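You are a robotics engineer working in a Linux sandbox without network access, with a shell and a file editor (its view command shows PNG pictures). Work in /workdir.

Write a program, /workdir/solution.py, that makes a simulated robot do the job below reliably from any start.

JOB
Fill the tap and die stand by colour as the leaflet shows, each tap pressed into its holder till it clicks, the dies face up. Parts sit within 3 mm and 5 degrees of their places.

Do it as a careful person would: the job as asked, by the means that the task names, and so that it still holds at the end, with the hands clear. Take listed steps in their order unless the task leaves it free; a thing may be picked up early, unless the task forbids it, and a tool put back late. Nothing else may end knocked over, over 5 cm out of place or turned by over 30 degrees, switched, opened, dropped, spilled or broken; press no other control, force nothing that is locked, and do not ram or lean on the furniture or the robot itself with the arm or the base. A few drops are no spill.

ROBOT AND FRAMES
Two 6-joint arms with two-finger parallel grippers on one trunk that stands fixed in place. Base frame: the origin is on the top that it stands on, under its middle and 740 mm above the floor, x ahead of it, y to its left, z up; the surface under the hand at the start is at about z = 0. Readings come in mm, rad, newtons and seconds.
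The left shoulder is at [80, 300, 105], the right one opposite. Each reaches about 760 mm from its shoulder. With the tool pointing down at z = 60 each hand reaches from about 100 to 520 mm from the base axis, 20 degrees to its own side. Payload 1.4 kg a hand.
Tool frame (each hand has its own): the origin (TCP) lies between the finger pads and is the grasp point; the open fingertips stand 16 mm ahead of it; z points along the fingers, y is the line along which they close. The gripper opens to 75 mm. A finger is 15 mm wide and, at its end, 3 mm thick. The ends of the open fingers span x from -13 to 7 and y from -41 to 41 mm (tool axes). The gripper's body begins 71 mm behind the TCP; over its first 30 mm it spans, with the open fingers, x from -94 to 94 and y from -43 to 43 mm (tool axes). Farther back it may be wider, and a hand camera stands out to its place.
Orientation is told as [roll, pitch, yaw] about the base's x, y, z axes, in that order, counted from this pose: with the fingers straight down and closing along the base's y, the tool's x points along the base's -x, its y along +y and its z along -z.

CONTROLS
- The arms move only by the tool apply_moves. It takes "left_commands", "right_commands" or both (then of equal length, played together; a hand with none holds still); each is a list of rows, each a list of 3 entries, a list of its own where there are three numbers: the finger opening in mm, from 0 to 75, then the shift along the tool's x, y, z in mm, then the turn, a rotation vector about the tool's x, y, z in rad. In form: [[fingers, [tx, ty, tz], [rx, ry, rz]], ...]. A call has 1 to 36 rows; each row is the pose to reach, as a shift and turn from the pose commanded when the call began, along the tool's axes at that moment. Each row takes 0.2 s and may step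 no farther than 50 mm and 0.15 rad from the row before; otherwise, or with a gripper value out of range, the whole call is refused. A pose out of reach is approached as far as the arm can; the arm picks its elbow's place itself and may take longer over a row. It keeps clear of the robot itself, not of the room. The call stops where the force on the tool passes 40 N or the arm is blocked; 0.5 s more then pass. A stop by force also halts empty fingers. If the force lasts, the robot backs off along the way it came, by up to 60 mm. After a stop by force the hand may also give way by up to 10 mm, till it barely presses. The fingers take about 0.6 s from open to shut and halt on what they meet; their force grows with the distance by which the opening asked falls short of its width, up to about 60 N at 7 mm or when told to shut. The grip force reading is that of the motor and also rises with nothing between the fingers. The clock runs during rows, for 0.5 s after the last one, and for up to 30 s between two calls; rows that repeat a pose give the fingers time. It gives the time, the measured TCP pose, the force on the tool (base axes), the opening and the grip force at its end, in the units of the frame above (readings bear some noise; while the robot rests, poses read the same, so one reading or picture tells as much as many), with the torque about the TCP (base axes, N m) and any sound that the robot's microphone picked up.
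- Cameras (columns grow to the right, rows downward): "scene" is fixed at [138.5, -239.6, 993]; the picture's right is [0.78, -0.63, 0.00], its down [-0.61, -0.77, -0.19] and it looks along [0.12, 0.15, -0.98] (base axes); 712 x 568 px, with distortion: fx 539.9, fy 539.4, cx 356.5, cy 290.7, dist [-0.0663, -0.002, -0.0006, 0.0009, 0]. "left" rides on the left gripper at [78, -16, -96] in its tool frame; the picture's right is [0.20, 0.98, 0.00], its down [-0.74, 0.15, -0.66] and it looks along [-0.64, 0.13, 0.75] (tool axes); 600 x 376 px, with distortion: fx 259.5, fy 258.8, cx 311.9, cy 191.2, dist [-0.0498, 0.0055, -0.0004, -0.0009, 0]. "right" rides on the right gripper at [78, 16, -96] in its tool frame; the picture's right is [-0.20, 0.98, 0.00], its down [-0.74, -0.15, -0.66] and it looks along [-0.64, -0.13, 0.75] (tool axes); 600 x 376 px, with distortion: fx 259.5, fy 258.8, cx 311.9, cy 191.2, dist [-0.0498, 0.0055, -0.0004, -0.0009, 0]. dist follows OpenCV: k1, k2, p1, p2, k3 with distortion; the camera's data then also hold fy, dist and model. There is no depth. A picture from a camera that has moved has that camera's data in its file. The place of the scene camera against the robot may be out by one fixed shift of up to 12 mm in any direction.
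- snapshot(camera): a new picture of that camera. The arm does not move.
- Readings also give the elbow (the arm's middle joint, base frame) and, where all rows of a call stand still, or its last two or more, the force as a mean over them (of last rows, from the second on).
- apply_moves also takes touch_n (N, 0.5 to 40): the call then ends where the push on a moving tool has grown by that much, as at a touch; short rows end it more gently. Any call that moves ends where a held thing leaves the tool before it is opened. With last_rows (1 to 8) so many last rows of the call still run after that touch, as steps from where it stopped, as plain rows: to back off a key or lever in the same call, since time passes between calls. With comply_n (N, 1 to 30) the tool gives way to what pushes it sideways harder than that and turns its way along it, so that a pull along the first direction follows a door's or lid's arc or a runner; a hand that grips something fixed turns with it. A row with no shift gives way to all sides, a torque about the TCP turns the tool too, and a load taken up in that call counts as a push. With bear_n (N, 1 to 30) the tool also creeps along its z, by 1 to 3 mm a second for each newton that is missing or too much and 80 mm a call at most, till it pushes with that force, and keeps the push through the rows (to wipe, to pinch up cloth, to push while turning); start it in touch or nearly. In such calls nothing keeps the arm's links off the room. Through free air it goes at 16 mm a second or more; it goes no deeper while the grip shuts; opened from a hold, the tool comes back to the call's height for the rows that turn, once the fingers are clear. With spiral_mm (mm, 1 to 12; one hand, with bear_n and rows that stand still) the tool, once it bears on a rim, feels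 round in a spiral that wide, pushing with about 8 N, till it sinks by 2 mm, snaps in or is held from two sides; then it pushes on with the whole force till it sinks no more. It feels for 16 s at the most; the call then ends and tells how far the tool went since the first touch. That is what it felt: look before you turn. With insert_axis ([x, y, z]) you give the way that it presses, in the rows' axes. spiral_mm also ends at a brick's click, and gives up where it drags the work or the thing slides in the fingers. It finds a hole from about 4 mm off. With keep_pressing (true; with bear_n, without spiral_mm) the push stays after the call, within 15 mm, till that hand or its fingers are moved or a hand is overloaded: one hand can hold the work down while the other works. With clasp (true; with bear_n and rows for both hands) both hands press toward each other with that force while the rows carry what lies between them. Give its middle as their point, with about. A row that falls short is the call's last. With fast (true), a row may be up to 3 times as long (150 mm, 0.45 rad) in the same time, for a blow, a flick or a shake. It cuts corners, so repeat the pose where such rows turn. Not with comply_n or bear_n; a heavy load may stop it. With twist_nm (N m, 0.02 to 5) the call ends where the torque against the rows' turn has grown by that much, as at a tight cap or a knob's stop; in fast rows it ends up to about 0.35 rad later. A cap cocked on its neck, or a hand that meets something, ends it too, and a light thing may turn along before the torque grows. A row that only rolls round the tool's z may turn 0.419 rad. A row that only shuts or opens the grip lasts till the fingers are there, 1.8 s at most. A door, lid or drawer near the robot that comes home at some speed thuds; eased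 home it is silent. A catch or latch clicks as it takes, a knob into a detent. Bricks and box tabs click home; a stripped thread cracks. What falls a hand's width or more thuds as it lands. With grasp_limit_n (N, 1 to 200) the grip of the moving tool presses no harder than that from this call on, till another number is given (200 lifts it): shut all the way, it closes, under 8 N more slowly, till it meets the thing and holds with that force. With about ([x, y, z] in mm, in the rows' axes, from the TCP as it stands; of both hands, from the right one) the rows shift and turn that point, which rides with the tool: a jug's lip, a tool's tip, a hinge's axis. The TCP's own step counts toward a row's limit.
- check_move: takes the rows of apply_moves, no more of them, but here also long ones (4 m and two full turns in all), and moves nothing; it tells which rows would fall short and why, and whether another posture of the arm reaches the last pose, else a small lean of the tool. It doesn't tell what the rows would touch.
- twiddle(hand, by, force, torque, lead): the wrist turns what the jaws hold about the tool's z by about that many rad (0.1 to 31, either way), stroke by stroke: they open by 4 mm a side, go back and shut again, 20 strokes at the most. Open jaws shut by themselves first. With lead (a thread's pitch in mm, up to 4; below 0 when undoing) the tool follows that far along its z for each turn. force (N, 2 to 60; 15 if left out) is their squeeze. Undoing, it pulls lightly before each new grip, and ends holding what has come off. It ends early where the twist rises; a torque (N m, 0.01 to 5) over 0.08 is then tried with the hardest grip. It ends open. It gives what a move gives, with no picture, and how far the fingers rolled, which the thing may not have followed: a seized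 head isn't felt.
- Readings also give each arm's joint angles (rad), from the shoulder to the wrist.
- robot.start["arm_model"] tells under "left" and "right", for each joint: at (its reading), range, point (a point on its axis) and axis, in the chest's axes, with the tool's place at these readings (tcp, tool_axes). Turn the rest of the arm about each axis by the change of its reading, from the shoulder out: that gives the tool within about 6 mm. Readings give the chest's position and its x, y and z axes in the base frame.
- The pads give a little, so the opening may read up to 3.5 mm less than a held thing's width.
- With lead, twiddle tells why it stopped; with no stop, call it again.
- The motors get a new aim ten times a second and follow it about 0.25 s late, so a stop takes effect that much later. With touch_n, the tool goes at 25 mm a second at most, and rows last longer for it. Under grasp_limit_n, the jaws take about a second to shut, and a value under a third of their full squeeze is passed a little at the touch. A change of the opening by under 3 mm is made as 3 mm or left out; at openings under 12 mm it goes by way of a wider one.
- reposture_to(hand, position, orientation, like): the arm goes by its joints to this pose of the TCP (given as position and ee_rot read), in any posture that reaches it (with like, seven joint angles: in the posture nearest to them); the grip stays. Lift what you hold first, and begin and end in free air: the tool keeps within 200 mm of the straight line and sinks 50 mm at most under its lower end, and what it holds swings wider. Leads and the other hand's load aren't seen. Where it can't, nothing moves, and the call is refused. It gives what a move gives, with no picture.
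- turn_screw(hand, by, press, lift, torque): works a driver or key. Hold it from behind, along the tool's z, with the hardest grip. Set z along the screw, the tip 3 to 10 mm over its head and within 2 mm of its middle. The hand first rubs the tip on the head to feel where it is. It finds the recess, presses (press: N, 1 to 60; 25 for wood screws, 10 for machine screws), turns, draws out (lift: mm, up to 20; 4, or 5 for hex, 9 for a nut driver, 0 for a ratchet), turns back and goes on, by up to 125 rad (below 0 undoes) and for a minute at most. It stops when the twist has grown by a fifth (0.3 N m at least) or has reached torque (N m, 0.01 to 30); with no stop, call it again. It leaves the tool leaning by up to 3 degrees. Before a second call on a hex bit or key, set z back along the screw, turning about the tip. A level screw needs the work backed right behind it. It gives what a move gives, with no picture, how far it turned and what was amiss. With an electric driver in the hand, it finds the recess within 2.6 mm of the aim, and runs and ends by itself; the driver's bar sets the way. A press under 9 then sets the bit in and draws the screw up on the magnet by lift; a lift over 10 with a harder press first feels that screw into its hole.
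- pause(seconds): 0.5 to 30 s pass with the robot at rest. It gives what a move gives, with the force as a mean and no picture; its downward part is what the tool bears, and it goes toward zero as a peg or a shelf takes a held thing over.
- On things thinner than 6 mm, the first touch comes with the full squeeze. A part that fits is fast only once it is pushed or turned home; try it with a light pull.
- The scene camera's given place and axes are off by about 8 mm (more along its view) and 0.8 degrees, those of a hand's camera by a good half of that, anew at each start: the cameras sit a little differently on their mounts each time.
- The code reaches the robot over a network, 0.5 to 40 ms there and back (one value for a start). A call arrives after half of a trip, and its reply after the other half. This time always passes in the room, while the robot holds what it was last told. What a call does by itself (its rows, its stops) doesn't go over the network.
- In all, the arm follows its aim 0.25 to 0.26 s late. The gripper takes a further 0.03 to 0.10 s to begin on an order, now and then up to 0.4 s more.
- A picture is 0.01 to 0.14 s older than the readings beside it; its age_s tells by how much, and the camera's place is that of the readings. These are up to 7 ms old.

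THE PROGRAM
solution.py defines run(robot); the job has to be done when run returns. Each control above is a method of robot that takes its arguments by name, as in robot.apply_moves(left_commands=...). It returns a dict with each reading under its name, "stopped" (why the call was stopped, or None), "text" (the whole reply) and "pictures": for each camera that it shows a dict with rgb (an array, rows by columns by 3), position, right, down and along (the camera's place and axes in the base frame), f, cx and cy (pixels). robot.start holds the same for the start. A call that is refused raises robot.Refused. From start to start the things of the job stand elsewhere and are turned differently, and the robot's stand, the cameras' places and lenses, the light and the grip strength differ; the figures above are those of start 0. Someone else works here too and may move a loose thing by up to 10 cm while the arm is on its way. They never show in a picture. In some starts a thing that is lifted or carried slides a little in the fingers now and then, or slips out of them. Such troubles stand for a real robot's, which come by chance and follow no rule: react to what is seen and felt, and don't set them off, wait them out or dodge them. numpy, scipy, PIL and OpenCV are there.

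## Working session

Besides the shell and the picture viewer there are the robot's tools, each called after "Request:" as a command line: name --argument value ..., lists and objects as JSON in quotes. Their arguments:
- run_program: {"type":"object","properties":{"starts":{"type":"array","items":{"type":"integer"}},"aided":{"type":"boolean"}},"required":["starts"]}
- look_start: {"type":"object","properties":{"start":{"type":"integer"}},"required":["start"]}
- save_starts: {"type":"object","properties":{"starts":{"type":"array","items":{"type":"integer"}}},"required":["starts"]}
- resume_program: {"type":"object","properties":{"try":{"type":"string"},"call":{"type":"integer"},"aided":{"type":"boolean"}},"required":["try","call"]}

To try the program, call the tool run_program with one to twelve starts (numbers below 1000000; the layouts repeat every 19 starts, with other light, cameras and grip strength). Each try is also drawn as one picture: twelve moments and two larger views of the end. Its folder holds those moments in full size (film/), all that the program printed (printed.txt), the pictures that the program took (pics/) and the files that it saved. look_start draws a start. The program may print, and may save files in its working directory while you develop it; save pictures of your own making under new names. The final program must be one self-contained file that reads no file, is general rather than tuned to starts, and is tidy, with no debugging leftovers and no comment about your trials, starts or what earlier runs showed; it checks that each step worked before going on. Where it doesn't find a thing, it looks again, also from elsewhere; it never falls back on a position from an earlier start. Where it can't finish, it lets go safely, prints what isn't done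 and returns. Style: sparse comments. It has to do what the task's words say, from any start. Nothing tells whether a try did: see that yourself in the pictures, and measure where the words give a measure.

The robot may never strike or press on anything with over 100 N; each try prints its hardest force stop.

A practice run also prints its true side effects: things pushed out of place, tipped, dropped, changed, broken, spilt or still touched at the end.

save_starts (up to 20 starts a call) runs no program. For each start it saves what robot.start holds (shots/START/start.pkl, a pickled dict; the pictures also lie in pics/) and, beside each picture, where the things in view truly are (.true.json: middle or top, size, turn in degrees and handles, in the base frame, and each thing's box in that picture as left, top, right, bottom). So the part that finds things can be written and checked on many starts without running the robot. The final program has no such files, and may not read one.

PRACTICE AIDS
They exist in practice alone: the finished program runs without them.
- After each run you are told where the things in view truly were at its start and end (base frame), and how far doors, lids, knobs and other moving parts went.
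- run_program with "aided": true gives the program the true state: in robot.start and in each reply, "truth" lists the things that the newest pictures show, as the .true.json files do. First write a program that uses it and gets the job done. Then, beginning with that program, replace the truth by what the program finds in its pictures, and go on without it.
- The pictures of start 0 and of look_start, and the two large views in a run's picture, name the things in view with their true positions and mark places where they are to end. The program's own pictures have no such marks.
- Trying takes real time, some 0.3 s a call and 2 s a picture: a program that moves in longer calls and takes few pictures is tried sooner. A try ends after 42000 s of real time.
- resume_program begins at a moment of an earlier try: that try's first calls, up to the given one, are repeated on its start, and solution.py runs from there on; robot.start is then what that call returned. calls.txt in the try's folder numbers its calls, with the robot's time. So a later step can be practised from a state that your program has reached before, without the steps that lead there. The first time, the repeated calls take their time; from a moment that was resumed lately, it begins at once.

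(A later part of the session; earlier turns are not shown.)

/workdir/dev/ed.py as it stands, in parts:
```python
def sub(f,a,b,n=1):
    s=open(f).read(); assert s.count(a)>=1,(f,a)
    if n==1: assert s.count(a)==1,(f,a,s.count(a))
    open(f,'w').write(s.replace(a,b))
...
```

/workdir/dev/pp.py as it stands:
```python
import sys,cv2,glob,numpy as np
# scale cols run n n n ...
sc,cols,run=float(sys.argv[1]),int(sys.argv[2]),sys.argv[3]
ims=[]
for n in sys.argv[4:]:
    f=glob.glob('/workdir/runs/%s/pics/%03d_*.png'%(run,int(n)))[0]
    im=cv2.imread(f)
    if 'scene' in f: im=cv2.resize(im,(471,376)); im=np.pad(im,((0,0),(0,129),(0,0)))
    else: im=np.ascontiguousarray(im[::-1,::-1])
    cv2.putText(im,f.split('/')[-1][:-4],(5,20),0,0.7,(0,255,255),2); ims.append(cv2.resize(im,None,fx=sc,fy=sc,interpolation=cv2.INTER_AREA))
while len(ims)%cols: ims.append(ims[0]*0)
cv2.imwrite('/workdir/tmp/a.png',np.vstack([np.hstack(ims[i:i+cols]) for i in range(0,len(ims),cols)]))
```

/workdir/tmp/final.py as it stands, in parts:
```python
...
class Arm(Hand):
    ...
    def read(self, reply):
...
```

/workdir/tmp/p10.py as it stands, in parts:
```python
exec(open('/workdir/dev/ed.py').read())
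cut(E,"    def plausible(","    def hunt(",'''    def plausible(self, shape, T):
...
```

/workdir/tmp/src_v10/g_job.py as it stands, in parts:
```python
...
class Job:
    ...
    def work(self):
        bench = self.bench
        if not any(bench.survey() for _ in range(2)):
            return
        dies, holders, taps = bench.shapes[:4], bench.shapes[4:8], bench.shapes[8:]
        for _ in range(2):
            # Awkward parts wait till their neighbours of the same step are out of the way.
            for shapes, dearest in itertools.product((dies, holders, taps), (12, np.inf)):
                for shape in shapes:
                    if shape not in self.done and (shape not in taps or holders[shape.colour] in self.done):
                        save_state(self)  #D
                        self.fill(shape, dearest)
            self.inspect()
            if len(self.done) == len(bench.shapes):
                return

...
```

View /workdir/tmp/c.png

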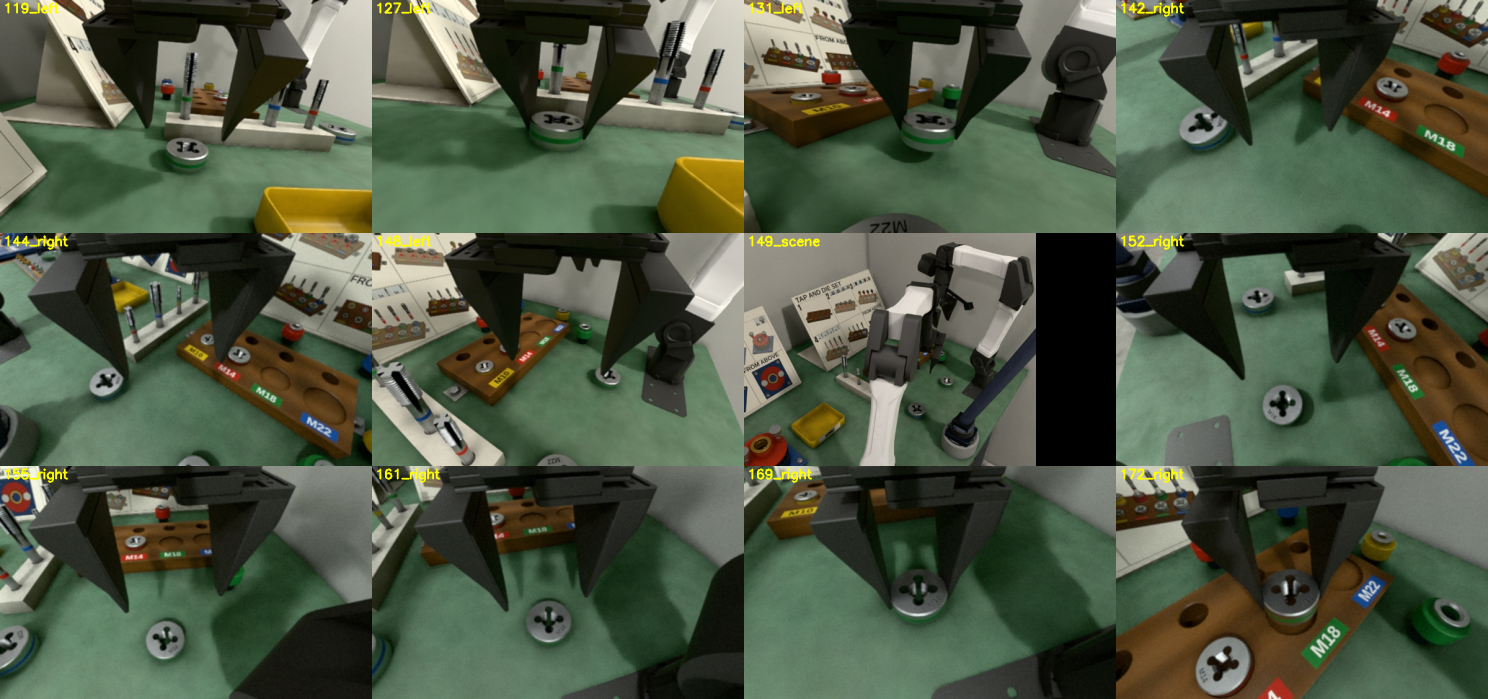

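View /workdir/tmp/d.png

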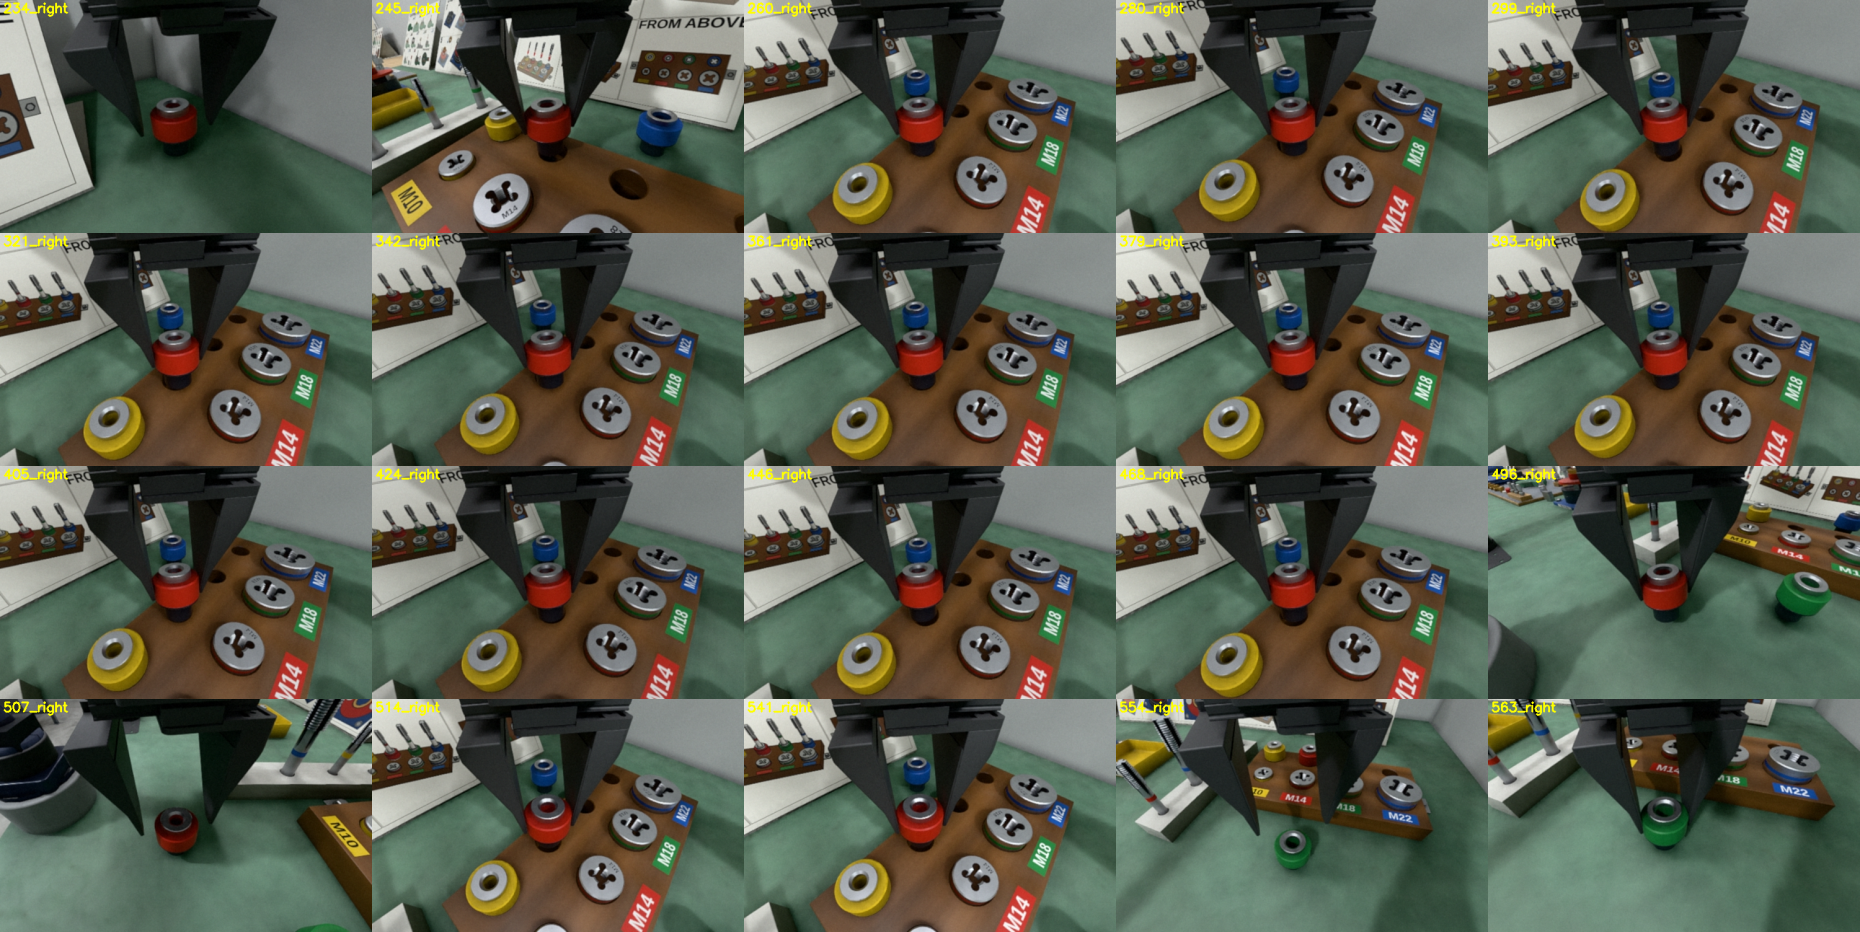

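View /workdir/tmp/a.png

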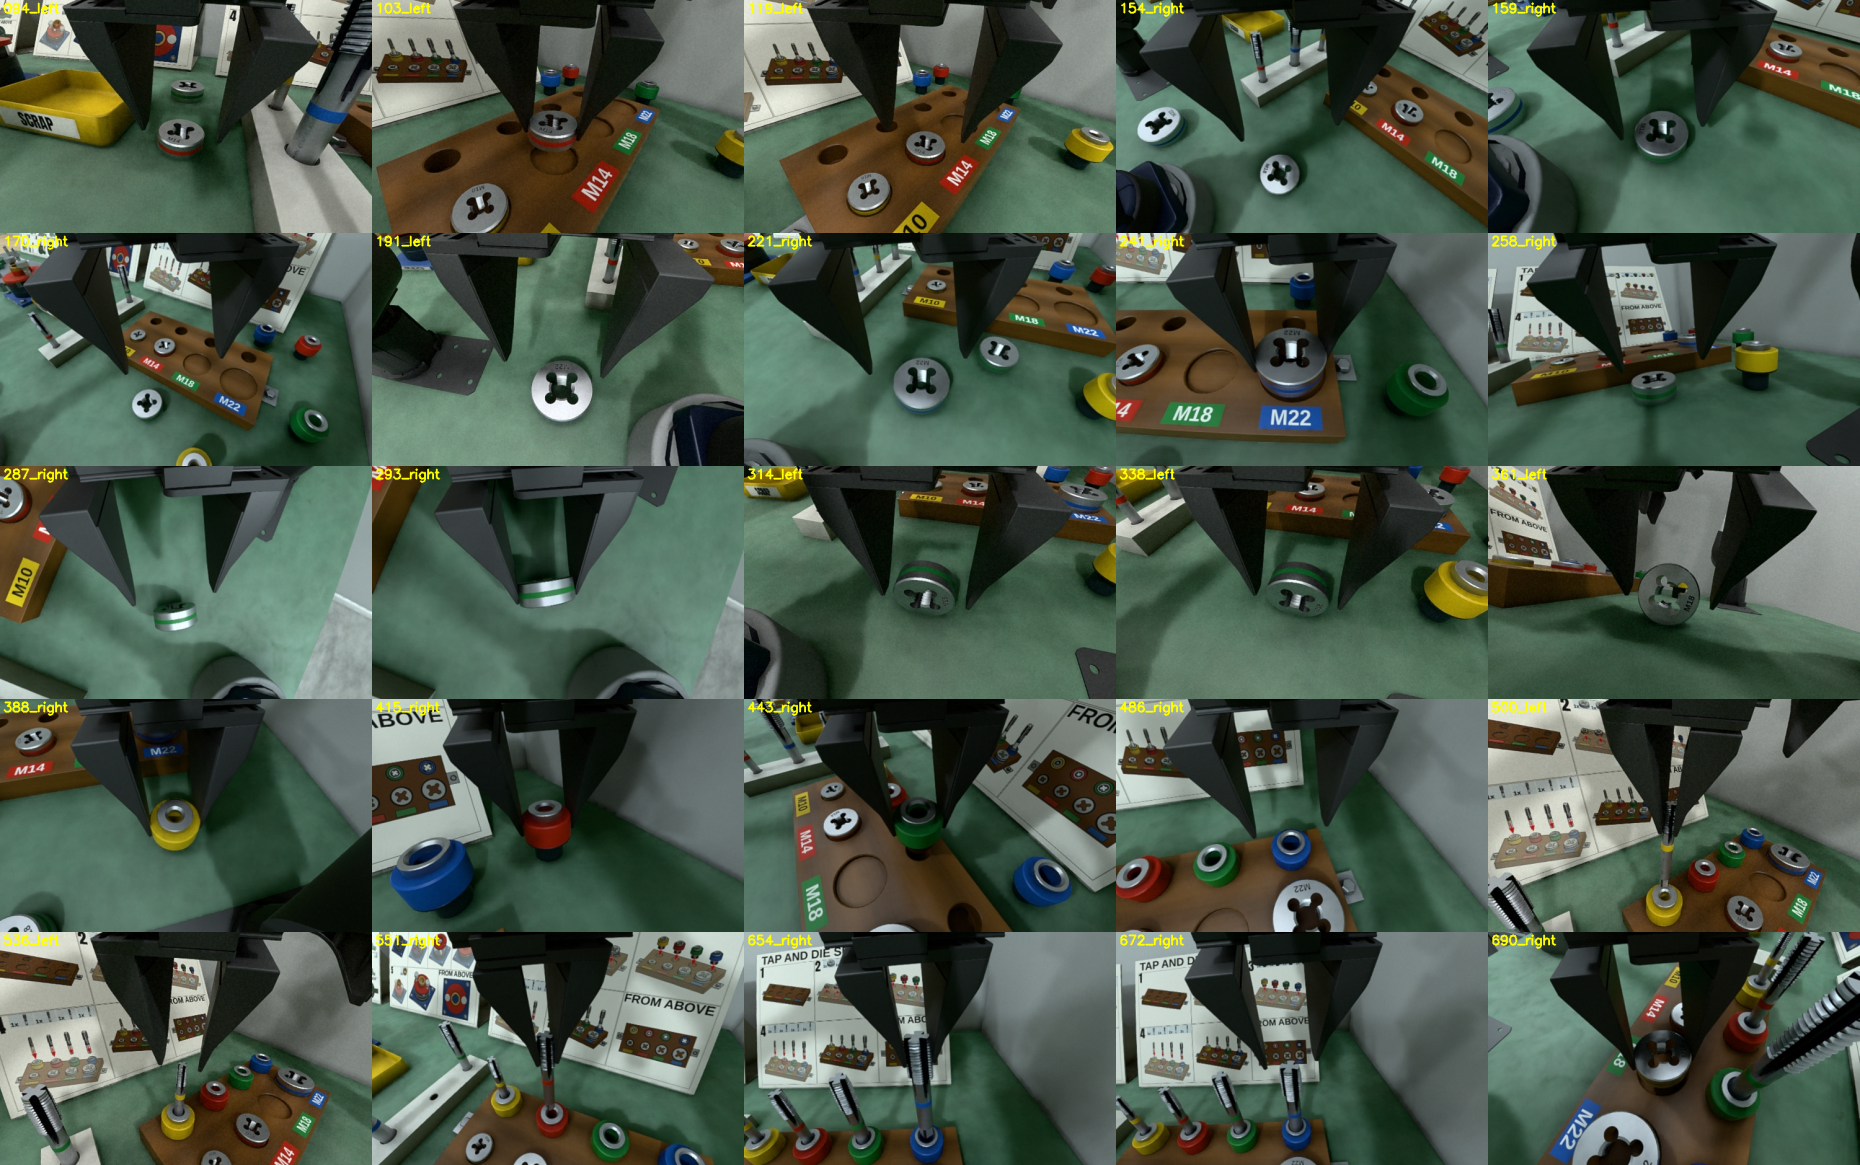

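```bash
cd /workdir && export OMP_NUM_THREADS=1 OPENBLAS_NUM_THREADS=1; python3 dev/pp.py 0.62 5 041_start452 163 165 172 183 264 271 282 299 316 319 333 340 343 354 356 363 366 376 378 382 674 676 681 685 687; sed -n '/^class Move/,/    def route/p' solution.py
```

```text
class Move:
    """One way to carry a part: the arm, its grasp and the part's pose in the hand, and where the part is put."""

    def __init__(self, cost, arm, grasp, held, target):
        self.cost, self.arm, self.grasp, self.held, self.target = cost, arm, grasp, held, target


def opening(shape, held):
    return shape.span(held) + 18


def backed(T, distance):
    return shifted(T, -distance * T[:3, 2])


class Planner:
    TILTS = np.radians([-42, -37, -30, -20, -10, 0, 10, 20, 27, 32, 36, 40, 44, 48])
    TURNS = np.radians([0] + [s * a for a in range(12, 121, 12) for s in (1, -1)])
    LEVERS = np.array([420, 420, 330, 230, 190, 100])
    APPROACH, HOVER = 45.0, 14.0

    def __init__(self, bench):
        self.bench, self.random = bench, np.random.default_rng(0)
        self.failed, self.known = [], {}

    def clearance(self, arm, Q, gap, held=None, skip=(), onto=None):
        """For each posture, the distances to things around and to what lies beneath; at a grasp, the other arm is parked."""
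        bench, hand = self.bench, np.s_[:, :-Arm.LINK_BALLS]
        C, r = arm.balls(Q, gap, held)
        near = np.minimum(bench.ground.distance(C), norm(C[..., :2]) - 50)
        for shape, thing in bench.things.items():
            if shape not in skip:
                close = (norm(C[..., :2] - thing.T[:2, 3]) < shape.height + 90) & (C[..., 2] < 240)
                near[close] = np.minimum(near[close], part_distance(C[close], shape, thing.T))
        if bench.rack is not None:
            near = np.minimum(near, box_distance(C, bench.rack, bench.RACK_HALF, bench.RACK_HEIGHT))
        for a, b, radius in arm.bones(Q):
            near[hand] = np.minimum(near[hand], line_distance(C[hand], a, b) - radius + 6)
        for other in bench.arms:
            if other is not arm:
                q = other.chain.ik(other.parking) if onto else other.posture
                centres, radii = other.balls(q[None], 75)
                for p, radius in zip(centres[0, -Arm.UPPER_BALLS:], radii[-Arm.UPPER_BALLS:] + 25):
                    near = np.minimum(near, norm(C - p) - radius)
                near = np.minimum(near, norm(C - at(other.chain.fk(q), (-25, 0, -35))) - 95)
                for a, b, radius in other.bones(q[None]):
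                    near = np.minimum(near, line_distance(C, a, b) - radius)
        table, stand = C[..., 2] + (0 if onto else -30), box_distance(C, bench.stand.T, Stand.half, Stand.height)
        if onto:
            (stand if onto == "stand" else table)[:, :-Arm.BODY_BALLS] += 15
        return (near - r).min(1), (np.minimum(table, stand) - r).min(1)

    def costs(self, arm, lines, gap, skip, onto):
        """What each line of tool poses costs: infinite where it is out of reach or touches something."""
        costs, reached, Q = np.full(len(lines), np.inf), [], []
        for i, line in enumerate(lines):
            postures = arm.chain.postures(line)
            margin = min(map(arm.chain.margin, postures)) if len(postures) == len(line) else 0
            if margin > 0.06:
                q = postures[0]
                swing = (14 if onto == "stand" else 2) * (q[4] - np.pi / 2) ** 2
                past_mast = 5 * ramp(q[0], 1.4, 1.8)
                costs[i] = 10 * np.exp(-margin / 0.08) + 0.8 * q[5] ** 2 + swing + 10 * np.exp(-q[2] / 0.3) + past_mast
                reached.append(i)
                Q += postures
        if reached:
            clear = np.minimum(*self.clearance(arm, np.array(Q), gap, None, skip, onto)).reshape(len(reached), -1).min(1)
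            costs[reached] += np.where(clear > 1, 50 * np.exp(-np.maximum(clear, 0) / 5), np.inf)
        return costs

    def lift(self, shape, T):
        """How far a part has to rise to be free of its seat."""
        seated = not lying(T) and (self.bench.on_stand(T[:3, 3]) or isinstance(shape, Tap))
        return shape.depth + self.HOVER if seated else self.HOVER

    def line(self, shape, T, G):
        """The tool's poses round a grasp G of a part at T: there, on the way in, and lifted."""
        raised = shifted(G, UP * self.lift(shape, T))
        return [G, raised, backed(G, self.APPROACH / 3), backed(G, self.APPROACH * 2 / 3), backed(G, self.APPROACH)]

    def hidden(self, shape, T, eyes):
        """What it costs that other parts stand between each eye and a part."""
        mark = at(T, UP * shape.mark)
        P, room = mark + (eyes - mark)[:, None] * np.linspace(0.15, 0.85, 12)[:, None], np.full(len(eyes), 100.0)
        for other, where in self.bench.others(shape):
            if norm(where[:2, 3] - mark[:2]) < 150:
                room = np.minimum(room, part_distance(P, other, where).min(1))
        return 4 * ramp(room, 9, 1)

    def best_line(self, arm, shape, T, tool_pose):
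        """The cheapest of the tool's poses at a part, over all headings that its lie allows."""
        onto = "stand" if self.bench.on_stand(T[:3, 3]) else "table"

        def price(yaws):
            poses = [tool_pose(yaw) for yaw in yaws]
            costs = self.costs(arm, [self.line(shape, T, G) for G in poses], opening(shape, inv(poses[0]) @ T), [shape], onto)
            eyes = np.array([(backed(G, back) @ arm.mount)[:3, 3] for G in poses for back in (0, 30)])
            costs += self.hidden(shape, T, eyes).reshape(-1, 2).sum(1)
            for G in self.failed:
                costs += [40 * np.exp(-norm(rotvec(G[:3, :3].T @ H[:3, :3])) / 0.2 - norm((G - H)[:3, 3]) / 20) for H in poses]
            return costs.min(), yaws[costs.argmin()]

        if abs(T[2, 2]) < 0.9:
            cost, yaw = price(np.arctan2(T[1, 2], T[0, 2]) + np.array([0, np.pi]))
        else:
            d = T[:2, 3] - arm.chain.base
            cost, yaw = price(np.arctan2(d[1], d[0]) + self.TURNS)
            if 5 < cost < np.inf:
                cost, yaw = price(yaw + np.radians([0, -8, -4, 4, 8]))
        return cost, tool_pose(yaw)

    def grasps(self, arm, shape, T):
        """The best grasp for each tilt; a holder that lies close to something is also taken by its ends."""
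        key = arm.side, T.tobytes()
            found = self.known[key] = []
            for turn in (0, np.pi / 2) if norm(T[:2, 3] - arm.chain.base) < 720 else ():
                if turn and not (isinstance(shape, Holder) and lying(T) and sum(cost < 12 for cost, _ in found) < 6):
                    break
                for tilt in self.TILTS:
                    cost, G = self.best_line(arm, shape, T, lambda yaw: shape.grasp(T, tool_rot(yaw + turn, tilt)))
                    if np.isfinite(cost):
                        found.append((cost + 2 * (tilt - 0.2) ** 2, G))
        return sorted(self.known[key], key=lambda g: g[0])

    def placing(self, arm, shape, held, target):
        """The best tool pose that puts a held part on the target, with the fingers closing level."""
        on_stand, axis = self.bench.on_stand(target[:3, 3]), held[:3, 2]
        tilt = np.arctan2(-axis[0], -axis[2])
        if upright(target) and (abs(tilt) > 1.15 or endwise(held)):
            return np.inf, None
        # On the open bench, a part that is set down a little aslant rights itself.
        tilt -= np.sign(tilt) * np.radians(angle(target[:3, 2], UP))
        lean = (np.clip(tilt, -0.65, 0.8) - tilt) * (not on_stand and (upright(target) or isinstance(shape, Die)))
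        lean = lean if upright(target) else np.clip(lean, -0.15, 0.15)
        level = tool_rot(0, 0.2)[0] if endwise(held) else (0, 1, 0)
        grip = inv(pose(frame(level, rot([0, lean, 0]) @ axis), held[:3, 3]))

        def tool_pose(yaw):
            return pose(frame((-np.sin(yaw), np.cos(yaw), 0), target[:3, 2]), target[:3, 3] + UP * shape.radius * abs(lean)) @ grip

        cost, G = self.best_line(arm, shape, target, tool_pose)
        return cost + 500 * lean ** 2 + ((14 if tilt > 0 else 28) * tilt ** 2 + 40 * tilt ** 4) * on_stand, G

    def direct(self, shape, T, target, limit=np.inf):
        best = Move(limit, None, None, None, target)
        for arm in self.bench.arms:
            if norm(target[:2, 3] - arm.chain.base) < 680:
                for cost, G in self.grasps(arm, shape, T):
                    if cost < best.cost:
                        cost += self.placing(arm, shape, inv(G) @ T, target)[0]
                        if cost < best.cost:
                            best = Move(cost, arm, G, inv(G) @ T, target)
        return best

    def free_spots(self, shape, count=6):
        """Clear places on the bench between the arms, where a part can be set down for a new grasp."""
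        bench = self.bench
        P = np.mgrid[90:480:15, -330:260:15, 20:21].reshape(3, -1).T.astype(float)
        room = np.minimum(bench.ground.distance(P), bench.room(P, shape))
        reach = np.array([norm(P[:, :2] - arm.chain.base) for arm in bench.arms])
        merit = np.minimum(room, 75) - 0.15 * np.maximum(reach - 400, 0).sum(0) - 0.5 * np.maximum(220 - reach, 0).sum(0)
        spots = []
        for p in P[np.argsort(-merit)][np.sort(-merit) < 0][:400]:
            if len(spots) < count and all(norm(p[:2] - s[:2, 3]) > 50 for s in spots):
                spots.append(flat(*p[:2]))
        return [s for s in spots if room[np.argmin(norm(P[:, :2] - s[:2, 3]))] > shape.radius + 12]

    def cheapest(self, shape, T, stations):
        """The best move to any station; these are given with the cost of going on from them."""
        best = Move(np.inf, None, None, None, None)
        for onward, target in sorted(stations, key=lambda s: s[0]):
            if onward + 1 < best.cost:
                move = self.direct(shape, T, target, best.cost - onward)
                if move.arm:
                    best, move.cost = move, move.cost + onward
        return best

    def next_move(self, shape):
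        """The next move for a part: home if that is safe, else to a place and a lie from which it gets there."""
        T, stations, self.known = self.bench.things[shape].T, [(0, self.bench.home(shape))], {}
        best = self.cheapest(shape, T, stations)
        if best.cost > 9:
            spots = self.free_spots(shape)
            if not isinstance(shape, Tap):
                stations += [(self.cheapest(shape, spot, stations).cost + 4, spot) for spot in spots]
                best = self.cheapest(shape, T, stations)
            if not upright(T) and best.cost > 25:
                lies = [shape.laid(*spot[:3, 3], yaw, shape.sags[0]) for spot in spots for yaw in np.arange(12) * np.pi / 6]
                nearest = sorted(stations, key=lambda s: s[0])[:3]
                stations += [(self.cheapest(shape, lie, nearest).cost + 12, lie) for lie in lies]
                overturned = [] if lying(T) else [shape.laid(*spot[:3, 3], 0, -np.pi / 2) for spot in spots]
                stations += [(self.cheapest(shape, over, stations).cost + 8, over) for over in overturned]
                best = self.cheapest(shape, T, stations)
        return best

    def choose(self, shape):
        """The best next move whose grasp the robot allows."""
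        for _ in range(12):
            move = self.next_move(shape)
            if not move.arm or all(move.arm.allows(backed(move.grasp, back)) for back in (-7, self.APPROACH)):
                break
            self.failed.append(move.grasp)
        return move

    def spare(self, arm, shape, held):
        """A free place where a held part can be set down."""
        spots = self.free_spots(shape)
        lies = [shape.laid(*spot[:3, 3], yaw, sag) for spot in spots for yaw in np.arange(6) * np.pi / 3 for sag in shape.sags]
        return min(spots + lies, key=lambda T: self.placing(arm, shape, held, T)[0] - 100 * T[2, 2], default=None)

    def vantages(self, arm, point, slopes, distances, turns=(0, 20, -20, 45, -45)):
        """Clear tool poses from which an arm's camera sees a point."""
        d = point[:2] - arm.chain.base
        for distance, slope, turn in itertools.product(distances, np.radians(slopes), np.radians(turns)):
            heading = np.arctan2(d[1], d[0]) + turn
            R, ray = tool_rot(heading, 1.2 - slope), rot(UP * heading) @ (np.cos(slope), 0, -np.sin(slope))
            T = pose(R, point - distance * ray - R @ arm.mount[:3, 3])
            q = arm.chain.ik(T)
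            if arm.chain.margin(q) > 0.1 and np.min(self.clearance(arm, q[None], 75)) > 22:
                yield T

    def route(self, arm, goal, gap, held=None):
```

View /workdir/tmp/a.png

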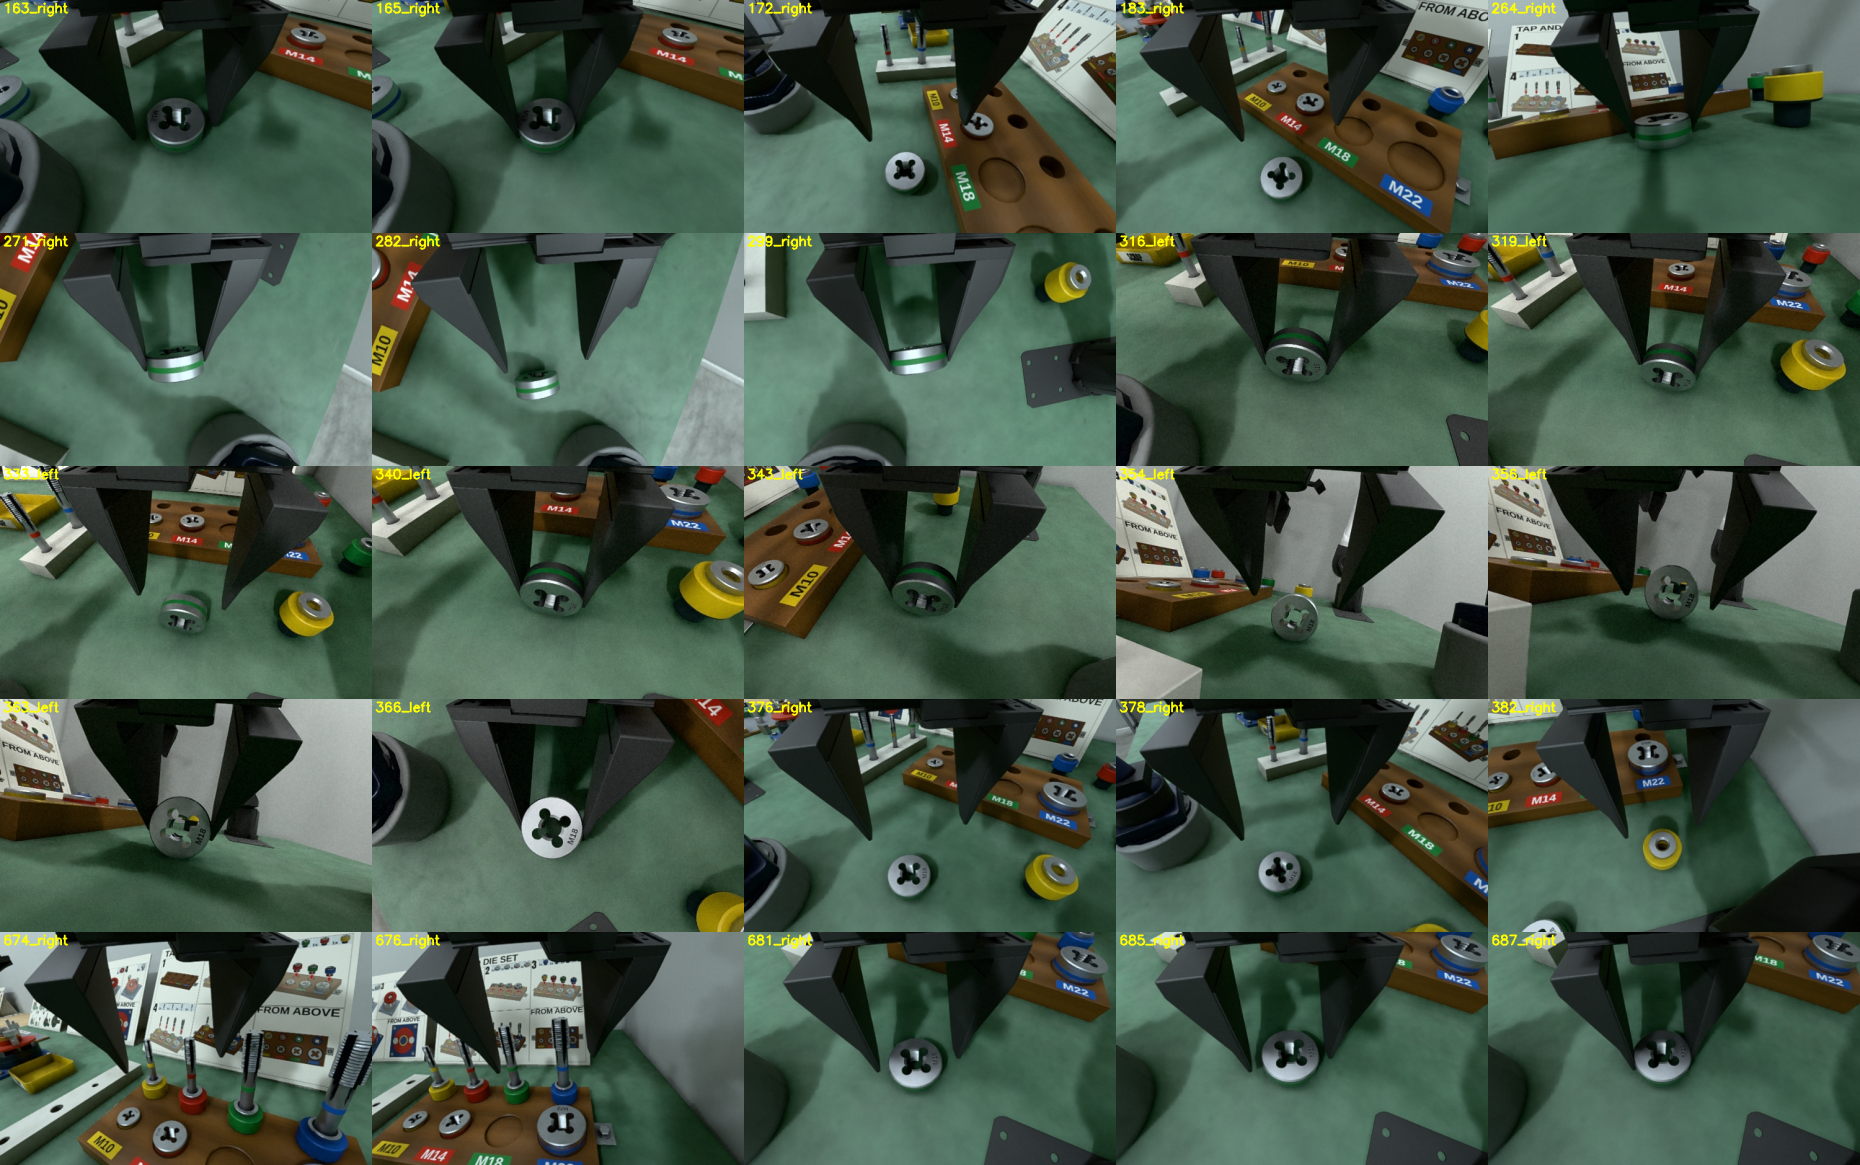

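```bash
cd /workdir && python3 - <<'EOF'
L=[l.split() for l in open('runs/041_start452/calls.txt') if l[0].isdigit()]
print(set(l[3] for l in L), len(L))
s=''; pic=0
import glob,os
print(' '.join('%s%s'%(l[3][0].upper() if l[3]!='apply_moves' else 'm', '(+%.0f)'%(float(l[1])-float(p[1])) if float(l[1])-float(p[1])>5 else '') for p,l in zip(L[215:365],L[216:366])))
EOF
head -3 runs/041_start452/calls.txt; sed -n '/    def allows/,/    def send/p' solution.py;  sed -n '/    def route/,/^class Job/p' solution.py
```

```text
{'check_move', 'apply_moves', 'snapshot'} 661
m S m S m S m S C(+30) C m(+6) S m S m S m S m m m m m(+8) S m m m m m m C(+25) C m S C(+23) C m S m S m S m S m m(+5) m m m(+6) S m m m m m m m(+25) m(+7) S m S m S m S m m S m m m m m m m C(+23) C m(+6) m(+36) S m S m m S m S m m(+6) S m m m m m m C(+27) C m S m S m m m m S m S m m(+8) S m m m m m m m(+7) m S m S C C m S m S m S m S m m S m m S m m S m m m m m m m m
1 2.2 s apply_moves
2 2.2 s snapshot
3 5.2 s apply_moves
    def allows(self, T):
        """Whether the robot's own guard lets the arm fold as far as a true pose needs."""
        q = self.chain.ik(T)
        if q is None or q[2] < 2.15:
            return q is not None
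        poses = [self.motors.fk(q) for q in np.linspace(self.aim, self.readings_for(q), 13)]
        try:
            text = self.robot.check_move(**self.commands(poses, 75))["text"]
            return "no clear posture" not in text or "the other arm" in text
        except self.robot.Refused:
            return True

    def send(self, aims):
    def route(self, arm, goal, gap, held=None):
        """Corner postures of a clear way to a goal posture, or None; it wants more room the farther it is from its ends."""
        nodes, limits = np.array([arm.posture, goal]), arm.chain.limits
        ends = np.array(self.clearance(arm, nodes, gap, held)) - 2

        def lacking(Q):
            wanted = np.minimum((ends[:, None] + 0.12 * norm((Q[:, None] - nodes[:2]) * self.LEVERS)).min(2), 24)
            clear = np.hstack([self.clearance(arm, part, gap, held) for part in np.array_split(Q, len(Q) // 2000 + 1)])
            return (wanted - clear).max(0) + 100 * (clear[0] < min(3, ends[0].min()))

        lack = np.full((2, 2), np.nan)
        drawn_in = [arm.chain.ik(arm.lookout(0, radius, z, 0, tilt)) for radius, z, tilt in ((260, 210, 15), (150, 270, 32))]
        for count in (0, 25, 60, 150, 300):
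            if count:
                f = self.random.uniform(-0.2, 1.2, (6 * count, 1)).clip(0, 1)
                Q = nodes[0] + f * (goal - nodes[0])
                Q += (self.random.choice(drawn_in, len(Q)) - Q) * self.random.uniform(-0.7, 1, f.shape).clip(0) * (0, 1, 1, 1, 1, 0)
                Q += self.random.normal(0, self.random.uniform(0.05, 0.45, f.shape) * (0.4, 1, 1, 1, 0.5, 0.7))
                Q = np.vstack([arm.came_by, np.clip(Q, limits[:, 0] + 0.1, limits[:, 1] - 0.1)])
                nodes = np.vstack([nodes, Q[lacking(Q) < 0][:count]])
                lack = np.pad(lack, (0, len(nodes) - len(lack)), constant_values=np.nan)
            lengths = norm((nodes[:, None] - nodes) * self.LEVERS)
            linked = lengths <= np.sort(lengths, 1)[:, min(7, len(nodes) - 1), None]
            linked[:2] |= lengths[:2] < (np.inf if count < 100 else 300)
            i, j = np.nonzero(np.triu((linked | linked.T) & np.isnan(lack), 1))
            if len(i):
                steps = (lengths[i, j] / 14).astype(int) + 2
                along = lacking(np.vstack([np.linspace(nodes[a], nodes[b], n) for a, b, n in zip(i, j, steps)]))
                lack[i, j] = lack[j, i] = np.maximum.reduceat(along, np.cumsum(steps) - steps).clip(0)
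            before = dijkstra(np.where(lack < 14, lengths + 60 + 100 * lack, 0), indices=1, return_predecessors=True)[1]
            way = [0]
            while before[way[-1]] >= 0:
                way.append(before[way[-1]])
            if way[1:] and lack[way[:-1], way[1:]].max() <= count / 22:
                return nodes[way[1:]]
        return None


# ---------------------------------------------------------------- the job

class Job:
```

```bash
cd /workdir && for f in 10 11 12 17 18; do echo "--- e$f"; cat dev/e$f.py | head -40; done; grep -n '#D' src/g_job.py | cut -c1-170; sed -n '/    def follow/,/    def grip/p' solution.py
```

```text
--- e10


_run = run
def run(robot):
    global REC
    REC = Recorder(robot)
    try: _run(REC)
    except Exception: say(traceback.format_exc()); print(traceback.format_exc()[-400:])
    finish()
--- e11


def run(robot):
    global REC
    REC = Recorder(robot)
    try: Job(REC).bench.survey()
    except Exception: print(traceback.format_exc()[-300:])
    finish()
--- e12


def run(robot):
    global REC
    REC = Recorder(robot)
    try:
        job = load_state(STATE); job.planner.failed = []; b = job.bench
        for s in [b.shapes[i] for i in DROP]:
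            move = job.planner.choose(s); say(s.name, move.arm.side, describe(move.grasp), move.cost); arm = move.arm
            job.pick(s, move)
            d = unit((b.home(s)[:3, 3] - arm.T[:3, 3]) * (1, 1, 0))
            arm.slide(shifted(arm.T, d * (25 + 10 * s.colour) + UP * 20))
            b.last_seen[s] = at(arm.T, job.held[1][:3, 3]); job.held = arm.load = None
            arm.grip(60); arm.slide(shifted(arm.T, UP * 30)); truth(s)
        job.park(arm); views = []
        for s in [b.shapes[i] for i in DROP]:
            for arm in b.arms:
                job.park(job.other(arm))
                if job.visit(arm, job.planner.vantages(arm, b.last_seen[s] * (1, 1, 0), (65, 55, 75, 45), (270, 330))):
                    views.append(b.look(arm))
        for arm in b.arms: job.park(arm)
        views.append(b.picture())
        for s in [b.shapes[i] for i in DROP]: truth(s)
        job.dev_views = views; save_state(job)
    except Exception: say(traceback.format_exc()); print(traceback.format_exc()[-400:])
    finish()
--- e17


def run(robot):
    """Practice only: has two dies turned over, then lets the job notice and turn them back."""
    global REC
    REC = Recorder(robot)
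    random = np.random.default_rng(int(abs(robot.start['left_position'][0]) * 1000))
    try:
        job = Job(REC); b = job.bench; put = job.put
        def watched(target):
            job.fallen.add(job.held[0])
            return put(target)
        job.put = watched
        b.survey()
        dies = [b.shapes[i] for i in random.permutation(4)]
        for s in dies[:2]:
            job.fallen.add(s); job.fill(s, np.inf)
        for s in dies[2:]:
            b.things[s] = Thing(s, s.turned_over(b.things[s].T))
            job.fill(s, np.inf)
        job.finish()
    except Exception: say(traceback.format_exc()); print(traceback.format_exc()[-400:])
    finish()
--- e18


def run(robot):
    global REC
    REC = Recorder(robot)
    try:
        job = Job(REC); b = job.bench; b.survey(); save_state(job)
        s = b.shapes[6]; say('known', b.things[s].T[:3, 3]); b.forget(s)
        for d in (12, np.inf):
            if s not in job.done: job.fill(s, d)
        print('done' if s in job.done else 'NOT DONE', job.troubles.get(s))
    except Exception: say(traceback.format_exc()); print(traceback.format_exc()[-400:])
    finish()
49:        say("  spot", round(fit.support, 2), round(fit.count), fit.T[:3, 3] - T[:3, 3])  #D
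50:        show(view, [(shape, fit.T)], "spot")  #D
90:        say("  found", at(T, UP * shape.height / 2), round(angle(T[:3, 2], UP)))  #D
91:        truth(shape)  #D
92:        for view in views[:3]: show(view, [(shape, T)], "found")  #D
111:                say("  face", round(fit.support, 2), round(fit.shown, 2), round(view.scale(T[:3, 3]), 1), "%.3f" % die.lettering(view, fit.T).max())  #D
112:                show(view, [(die, fit.T)], "face")  #D
113:        say("  FACE", die.name, "%.3f" % np.mean(marks, 0).max() if marks else None)  #D
114:        truth(die)  #D
143:        D = inv(arm.T) @ best.T  #D
144:        say("  in hand" if best is stayed else "  SLID", round(best.support, 2), round(best.count), D[:3, 3] - held[:3, 3], rotvec(D[:3, :3] @ held[:3, :3].T) * 1e3) 
158:        items = [(bench.stand.shape, stand)]  #D
159:        say("  stand", round(fit.support, 2), round(fit.count), rim - at(bench.stand.T, shape.place + UP * shape.depth))  #D
164:            say("  holder", round(fit.support, 2), round(fit.count), at(fit.T, UP * holder.height) - rim)  #D
166:            items.append((holder, seat))  #D
170:        show(view, [(shape, arm.T @ held)] + items, "seat")  #D
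171:        compare(shape, arm.T @ held, rim)  #D
179:        say("  witness holder", round(fit.support, 2), round(fit.count), fit.T[:3, 3] - seat[:3, 3])  #D
195:        say("  witness tap", round(fit.support, 2), round(fit.count), fit.T[:3, 3] - T[:3, 3], round(angle(fit.T[:3, 2], T[:3, 2]), 1))  #D
196:        show(view, [(shape, fit.T), (holder, seat)], "witness")  #D
211:        say("  seated?", shape.name, round(fit.support, 2), round(fit.count), round(fit.shown, 2), round(aside, 1), round(tilt, 1))  #D
212:        show(view, [(shape, fit.T)], "seated")  #D
279:        show(view, [(shape, arm.T @ self.held[1])], "gripped")  #D
303:            say("  at grasp", miss)  #D
311:        say("  gap", arm.gap, arm.reply[arm.side + "_gripper_force"])  #D
371:            say("  miss", miss - along * miss[2], miss[2], "tilt", round(tilt, 1))  #D
422:            say("  lower", z, off, room)  #D
434:            say("  lower", z, at(arm.T, foot) - rim)  #D
438:        say("  nudge", at(arm.T, foot) - rim)  #D
447:            say("  sink", depth, at(arm.T, foot) - rim, arm.reply[arm.side + "_force"], arm.clicked)  #D
458:            say("  press", force, at(arm.T, point), arm.reply[arm.side + "_force"], arm.clicked)  #D
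461:        self.in_hand(self.bench.picture(arm))  #D
508:                    say(shape.name, move.arm.side, describe(move.grasp), round(move.cost, 1), move.target[:3, 3])  #D
517:                    truth(shape)  #D
520:                say("SNAG", snag)  #D
521:                truth(shape)  #D
535:                        save_state(self)  #D
    def follow(self, path, free=True):
        """Leads the joints along a path of readings; in free air, what they then lack corrects the leads."""
        last = turn = self.q
        way, rub, aims = np.zeros(6), np.zeros(6), []
        for q in path:
            moving, sign = np.abs(q - last) > 3e-4, np.sign(q - last)
            turn = np.where(moving & (sign * way < 0), last, turn)
            way, rub = np.where(moving, sign, way), np.where(moving, sign * self.stick, rub)
            last = np.where(moving, q, last)
            aims.append(last + rub + self.sag(q))
        self.send(aims + aims[-1:])
        if free and np.abs(self.q - last).max() > 0.05 + 0.03 * self.doubt.max():
            self.send(aims[:-6:-1])
            self.doubt = np.ones(6)
            raise Snag("the arm met something")
        moved = (self.q - turn) * way > 4e-3
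        self.way = np.where(moved, way, self.way)
        if free:
            surplus = (self.aim - self.q - self.sag(self.q) - way * self.stick) * moved
            self.aim = self.aim - (0.3 + 0.55 * self.doubt) * surplus
            self.stick = np.clip(self.stick + 0.1 * np.clip(surplus * way, -0.01, 0.01), 0.5 * self.FRICTION, 1.7 * self.FRICTION)
            self.doubt = np.where(moved, 0.55 * self.doubt, self.doubt)

    def run(self, corners):
        """Goes through true postures along straight lines in joint space, easing into each."""
        last, path, self.came_by = self.q, [], np.array(corners)
        for q in map(self.readings_for, corners):
            length = max(np.abs(q - last).max() / 0.11, norm(self.chain.fk(last)[:3, 3] - self.chain.fk(q)[:3, 3]) / 32)
            f = np.linspace(0, 1, int(length * 1.25) + 3)[1:]
            path += [last + (q - last) * x for x in 0.5 * f + 0.5 * np.sin(f * np.pi / 2)]
            last = q
        self.follow(path)

    def slide(self, T, step=12.0, free=True):
        """Goes to a true pose along a straight line, as far as it is within reach."""
        A = self.T
        n = int(max(norm(A[:3, 3] - T[:3, 3]) / step, norm(rotvec(A[:3, :3] @ T[:3, :3].T)) / 0.08)) + 1
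        path = self.chain.postures(between(A, T, f) for f in np.linspace(0, 1, n + 1))
        if len(path) > 1:
            self.follow([self.q + self.readings_for(q) - self.readings_for(path[0]) for q in path[1:]], free)

    def pulse(self, step):
        """Brief pulls move joints by less than the jump with which they break loose under a steady one."""
        q, way = self.q, np.sign(step)
        rest, index = q + self.sag(q), ((way > 0).astype(int), np.arange(6))
        self.send([rest + way * self.kick[index] + step / 0.8, rest + step])
        gone = (self.q - q) * way
        lack = np.abs(step) - gone + 0.004 * (gone < 0.25 * np.abs(step))
        self.kick[index] += 0.7 * np.abs(way) * np.clip(lack, -0.01, 0.01)
        self.kick = np.clip(self.kick, 0.3 * self.BREAKAWAY, 2.2 * self.BREAKAWAY)

    def settle(self, point, goal, sideways, upward, along=UP, tries=5):
        """Brings a point of the tool near a goal, moving as few joints as will do; errors are measured across `along`."""
        W = np.array([[1, 0, -along[0] / along[2]], [0, 1, -along[1] / along[2]], [0, 0, sideways / upward]])
        misses = []
        for _ in range(tries):
            miss, J = W @ (goal - at(self.T, point)), W @ self.chain.jacobian(self.posture, point)[:3]
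            misses.append(max(norm(miss[:2]), abs(miss[2])))
            if misses[-1] < sideways or len(misses) > 2 and min(misses) > max(2.5, 0.8 * misses[0]):
                break
            choices = []
            for joints in (list(c) for n in (1, 2, 3) for c in itertools.combinations(range(5), n)):
                A, step = J[:, joints], np.zeros(6)
                step[joints] = np.linalg.solve(A.T @ A + np.eye(len(joints)) * 30 ** 2, A.T @ miss)
                scatter = ((A * self.SCATTER[joints]) ** 2).sum()
                choices.append((norm(miss - J @ step) ** 2 + norm(30 * step) ** 2 + 0.5 * scatter, step))
            step = min(choices, key=lambda c: c[0])[1]
            if np.abs(step).max() > 0.025:
                self.follow([self.q + step])
            else:
                self.pulse(step)

    def descent(self, point):
        """The way a point of the tool goes when the shoulder alone moves, per millimetre of height."""
        way = self.chain.jacobian(self.posture, point)[:3, 1]
        return way / way[2]

    def dip(self, point, z):
        """Lowers a point of the tool to a height by the shoulder alone; what it meets is touched lightly."""
        lever = self.chain.jacobian(self.posture, point)[2, 1]
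        self.follow([self.q + np.eye(6)[1] * (z - at(self.T, point)[2]) / lever], free=False)

    def press(self, point, first, last):
        """Changes a downward push at a point of the tool smoothly between two forces."""
        forces = np.linspace(first, last, int(abs(last - first) / 3.5) + 2)[1:]
        self.send([self.q + self.spring(self.q, -UP * force, point) for force in np.r_[forces, last]])

    def grip(self, opening):
```

```bash
cd /workdir && python3 - <<'EOF'
exec(open('dev/ed.py').read())
sub(G,'''            # Awkward parts wait till their neighbours of the same step are out of the way.
            for shapes, dearest in itertools.product((dies, holders, taps), (12, np.inf)):''','''            # Awkward parts wait for the others of their step, and get a further try before the next step begins.
            for shapes, dearest in itertools.product((dies, holders, taps), (12, np.inf, np.inf)):''')
EOF
sed -n '/    def work/,/    def finish/p' src/g_job.py; sh dev/mk.sh dev/rec.py dev/e10.py
```

```text
    def work(self):
        bench = self.bench
        if not any(bench.survey() for _ in range(2)):
            return
        dies, holders, taps = bench.shapes[:4], bench.shapes[4:8], bench.shapes[8:]
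        for _ in range(2):
            # Awkward parts wait for the others of their step, and get a further try before the next step begins.
            for shapes, dearest in itertools.product((dies, holders, taps), (12, np.inf, np.inf)):
                for shape in shapes:
                    if shape not in self.done and (shape not in taps or holders[shape.colour] in self.done):
                        save_state(self)  #D
                        self.fill(shape, dearest)
            self.inspect()
            if len(self.done) == len(bench.shapes):
                return

    def finish(self):
2365 solution.py
```

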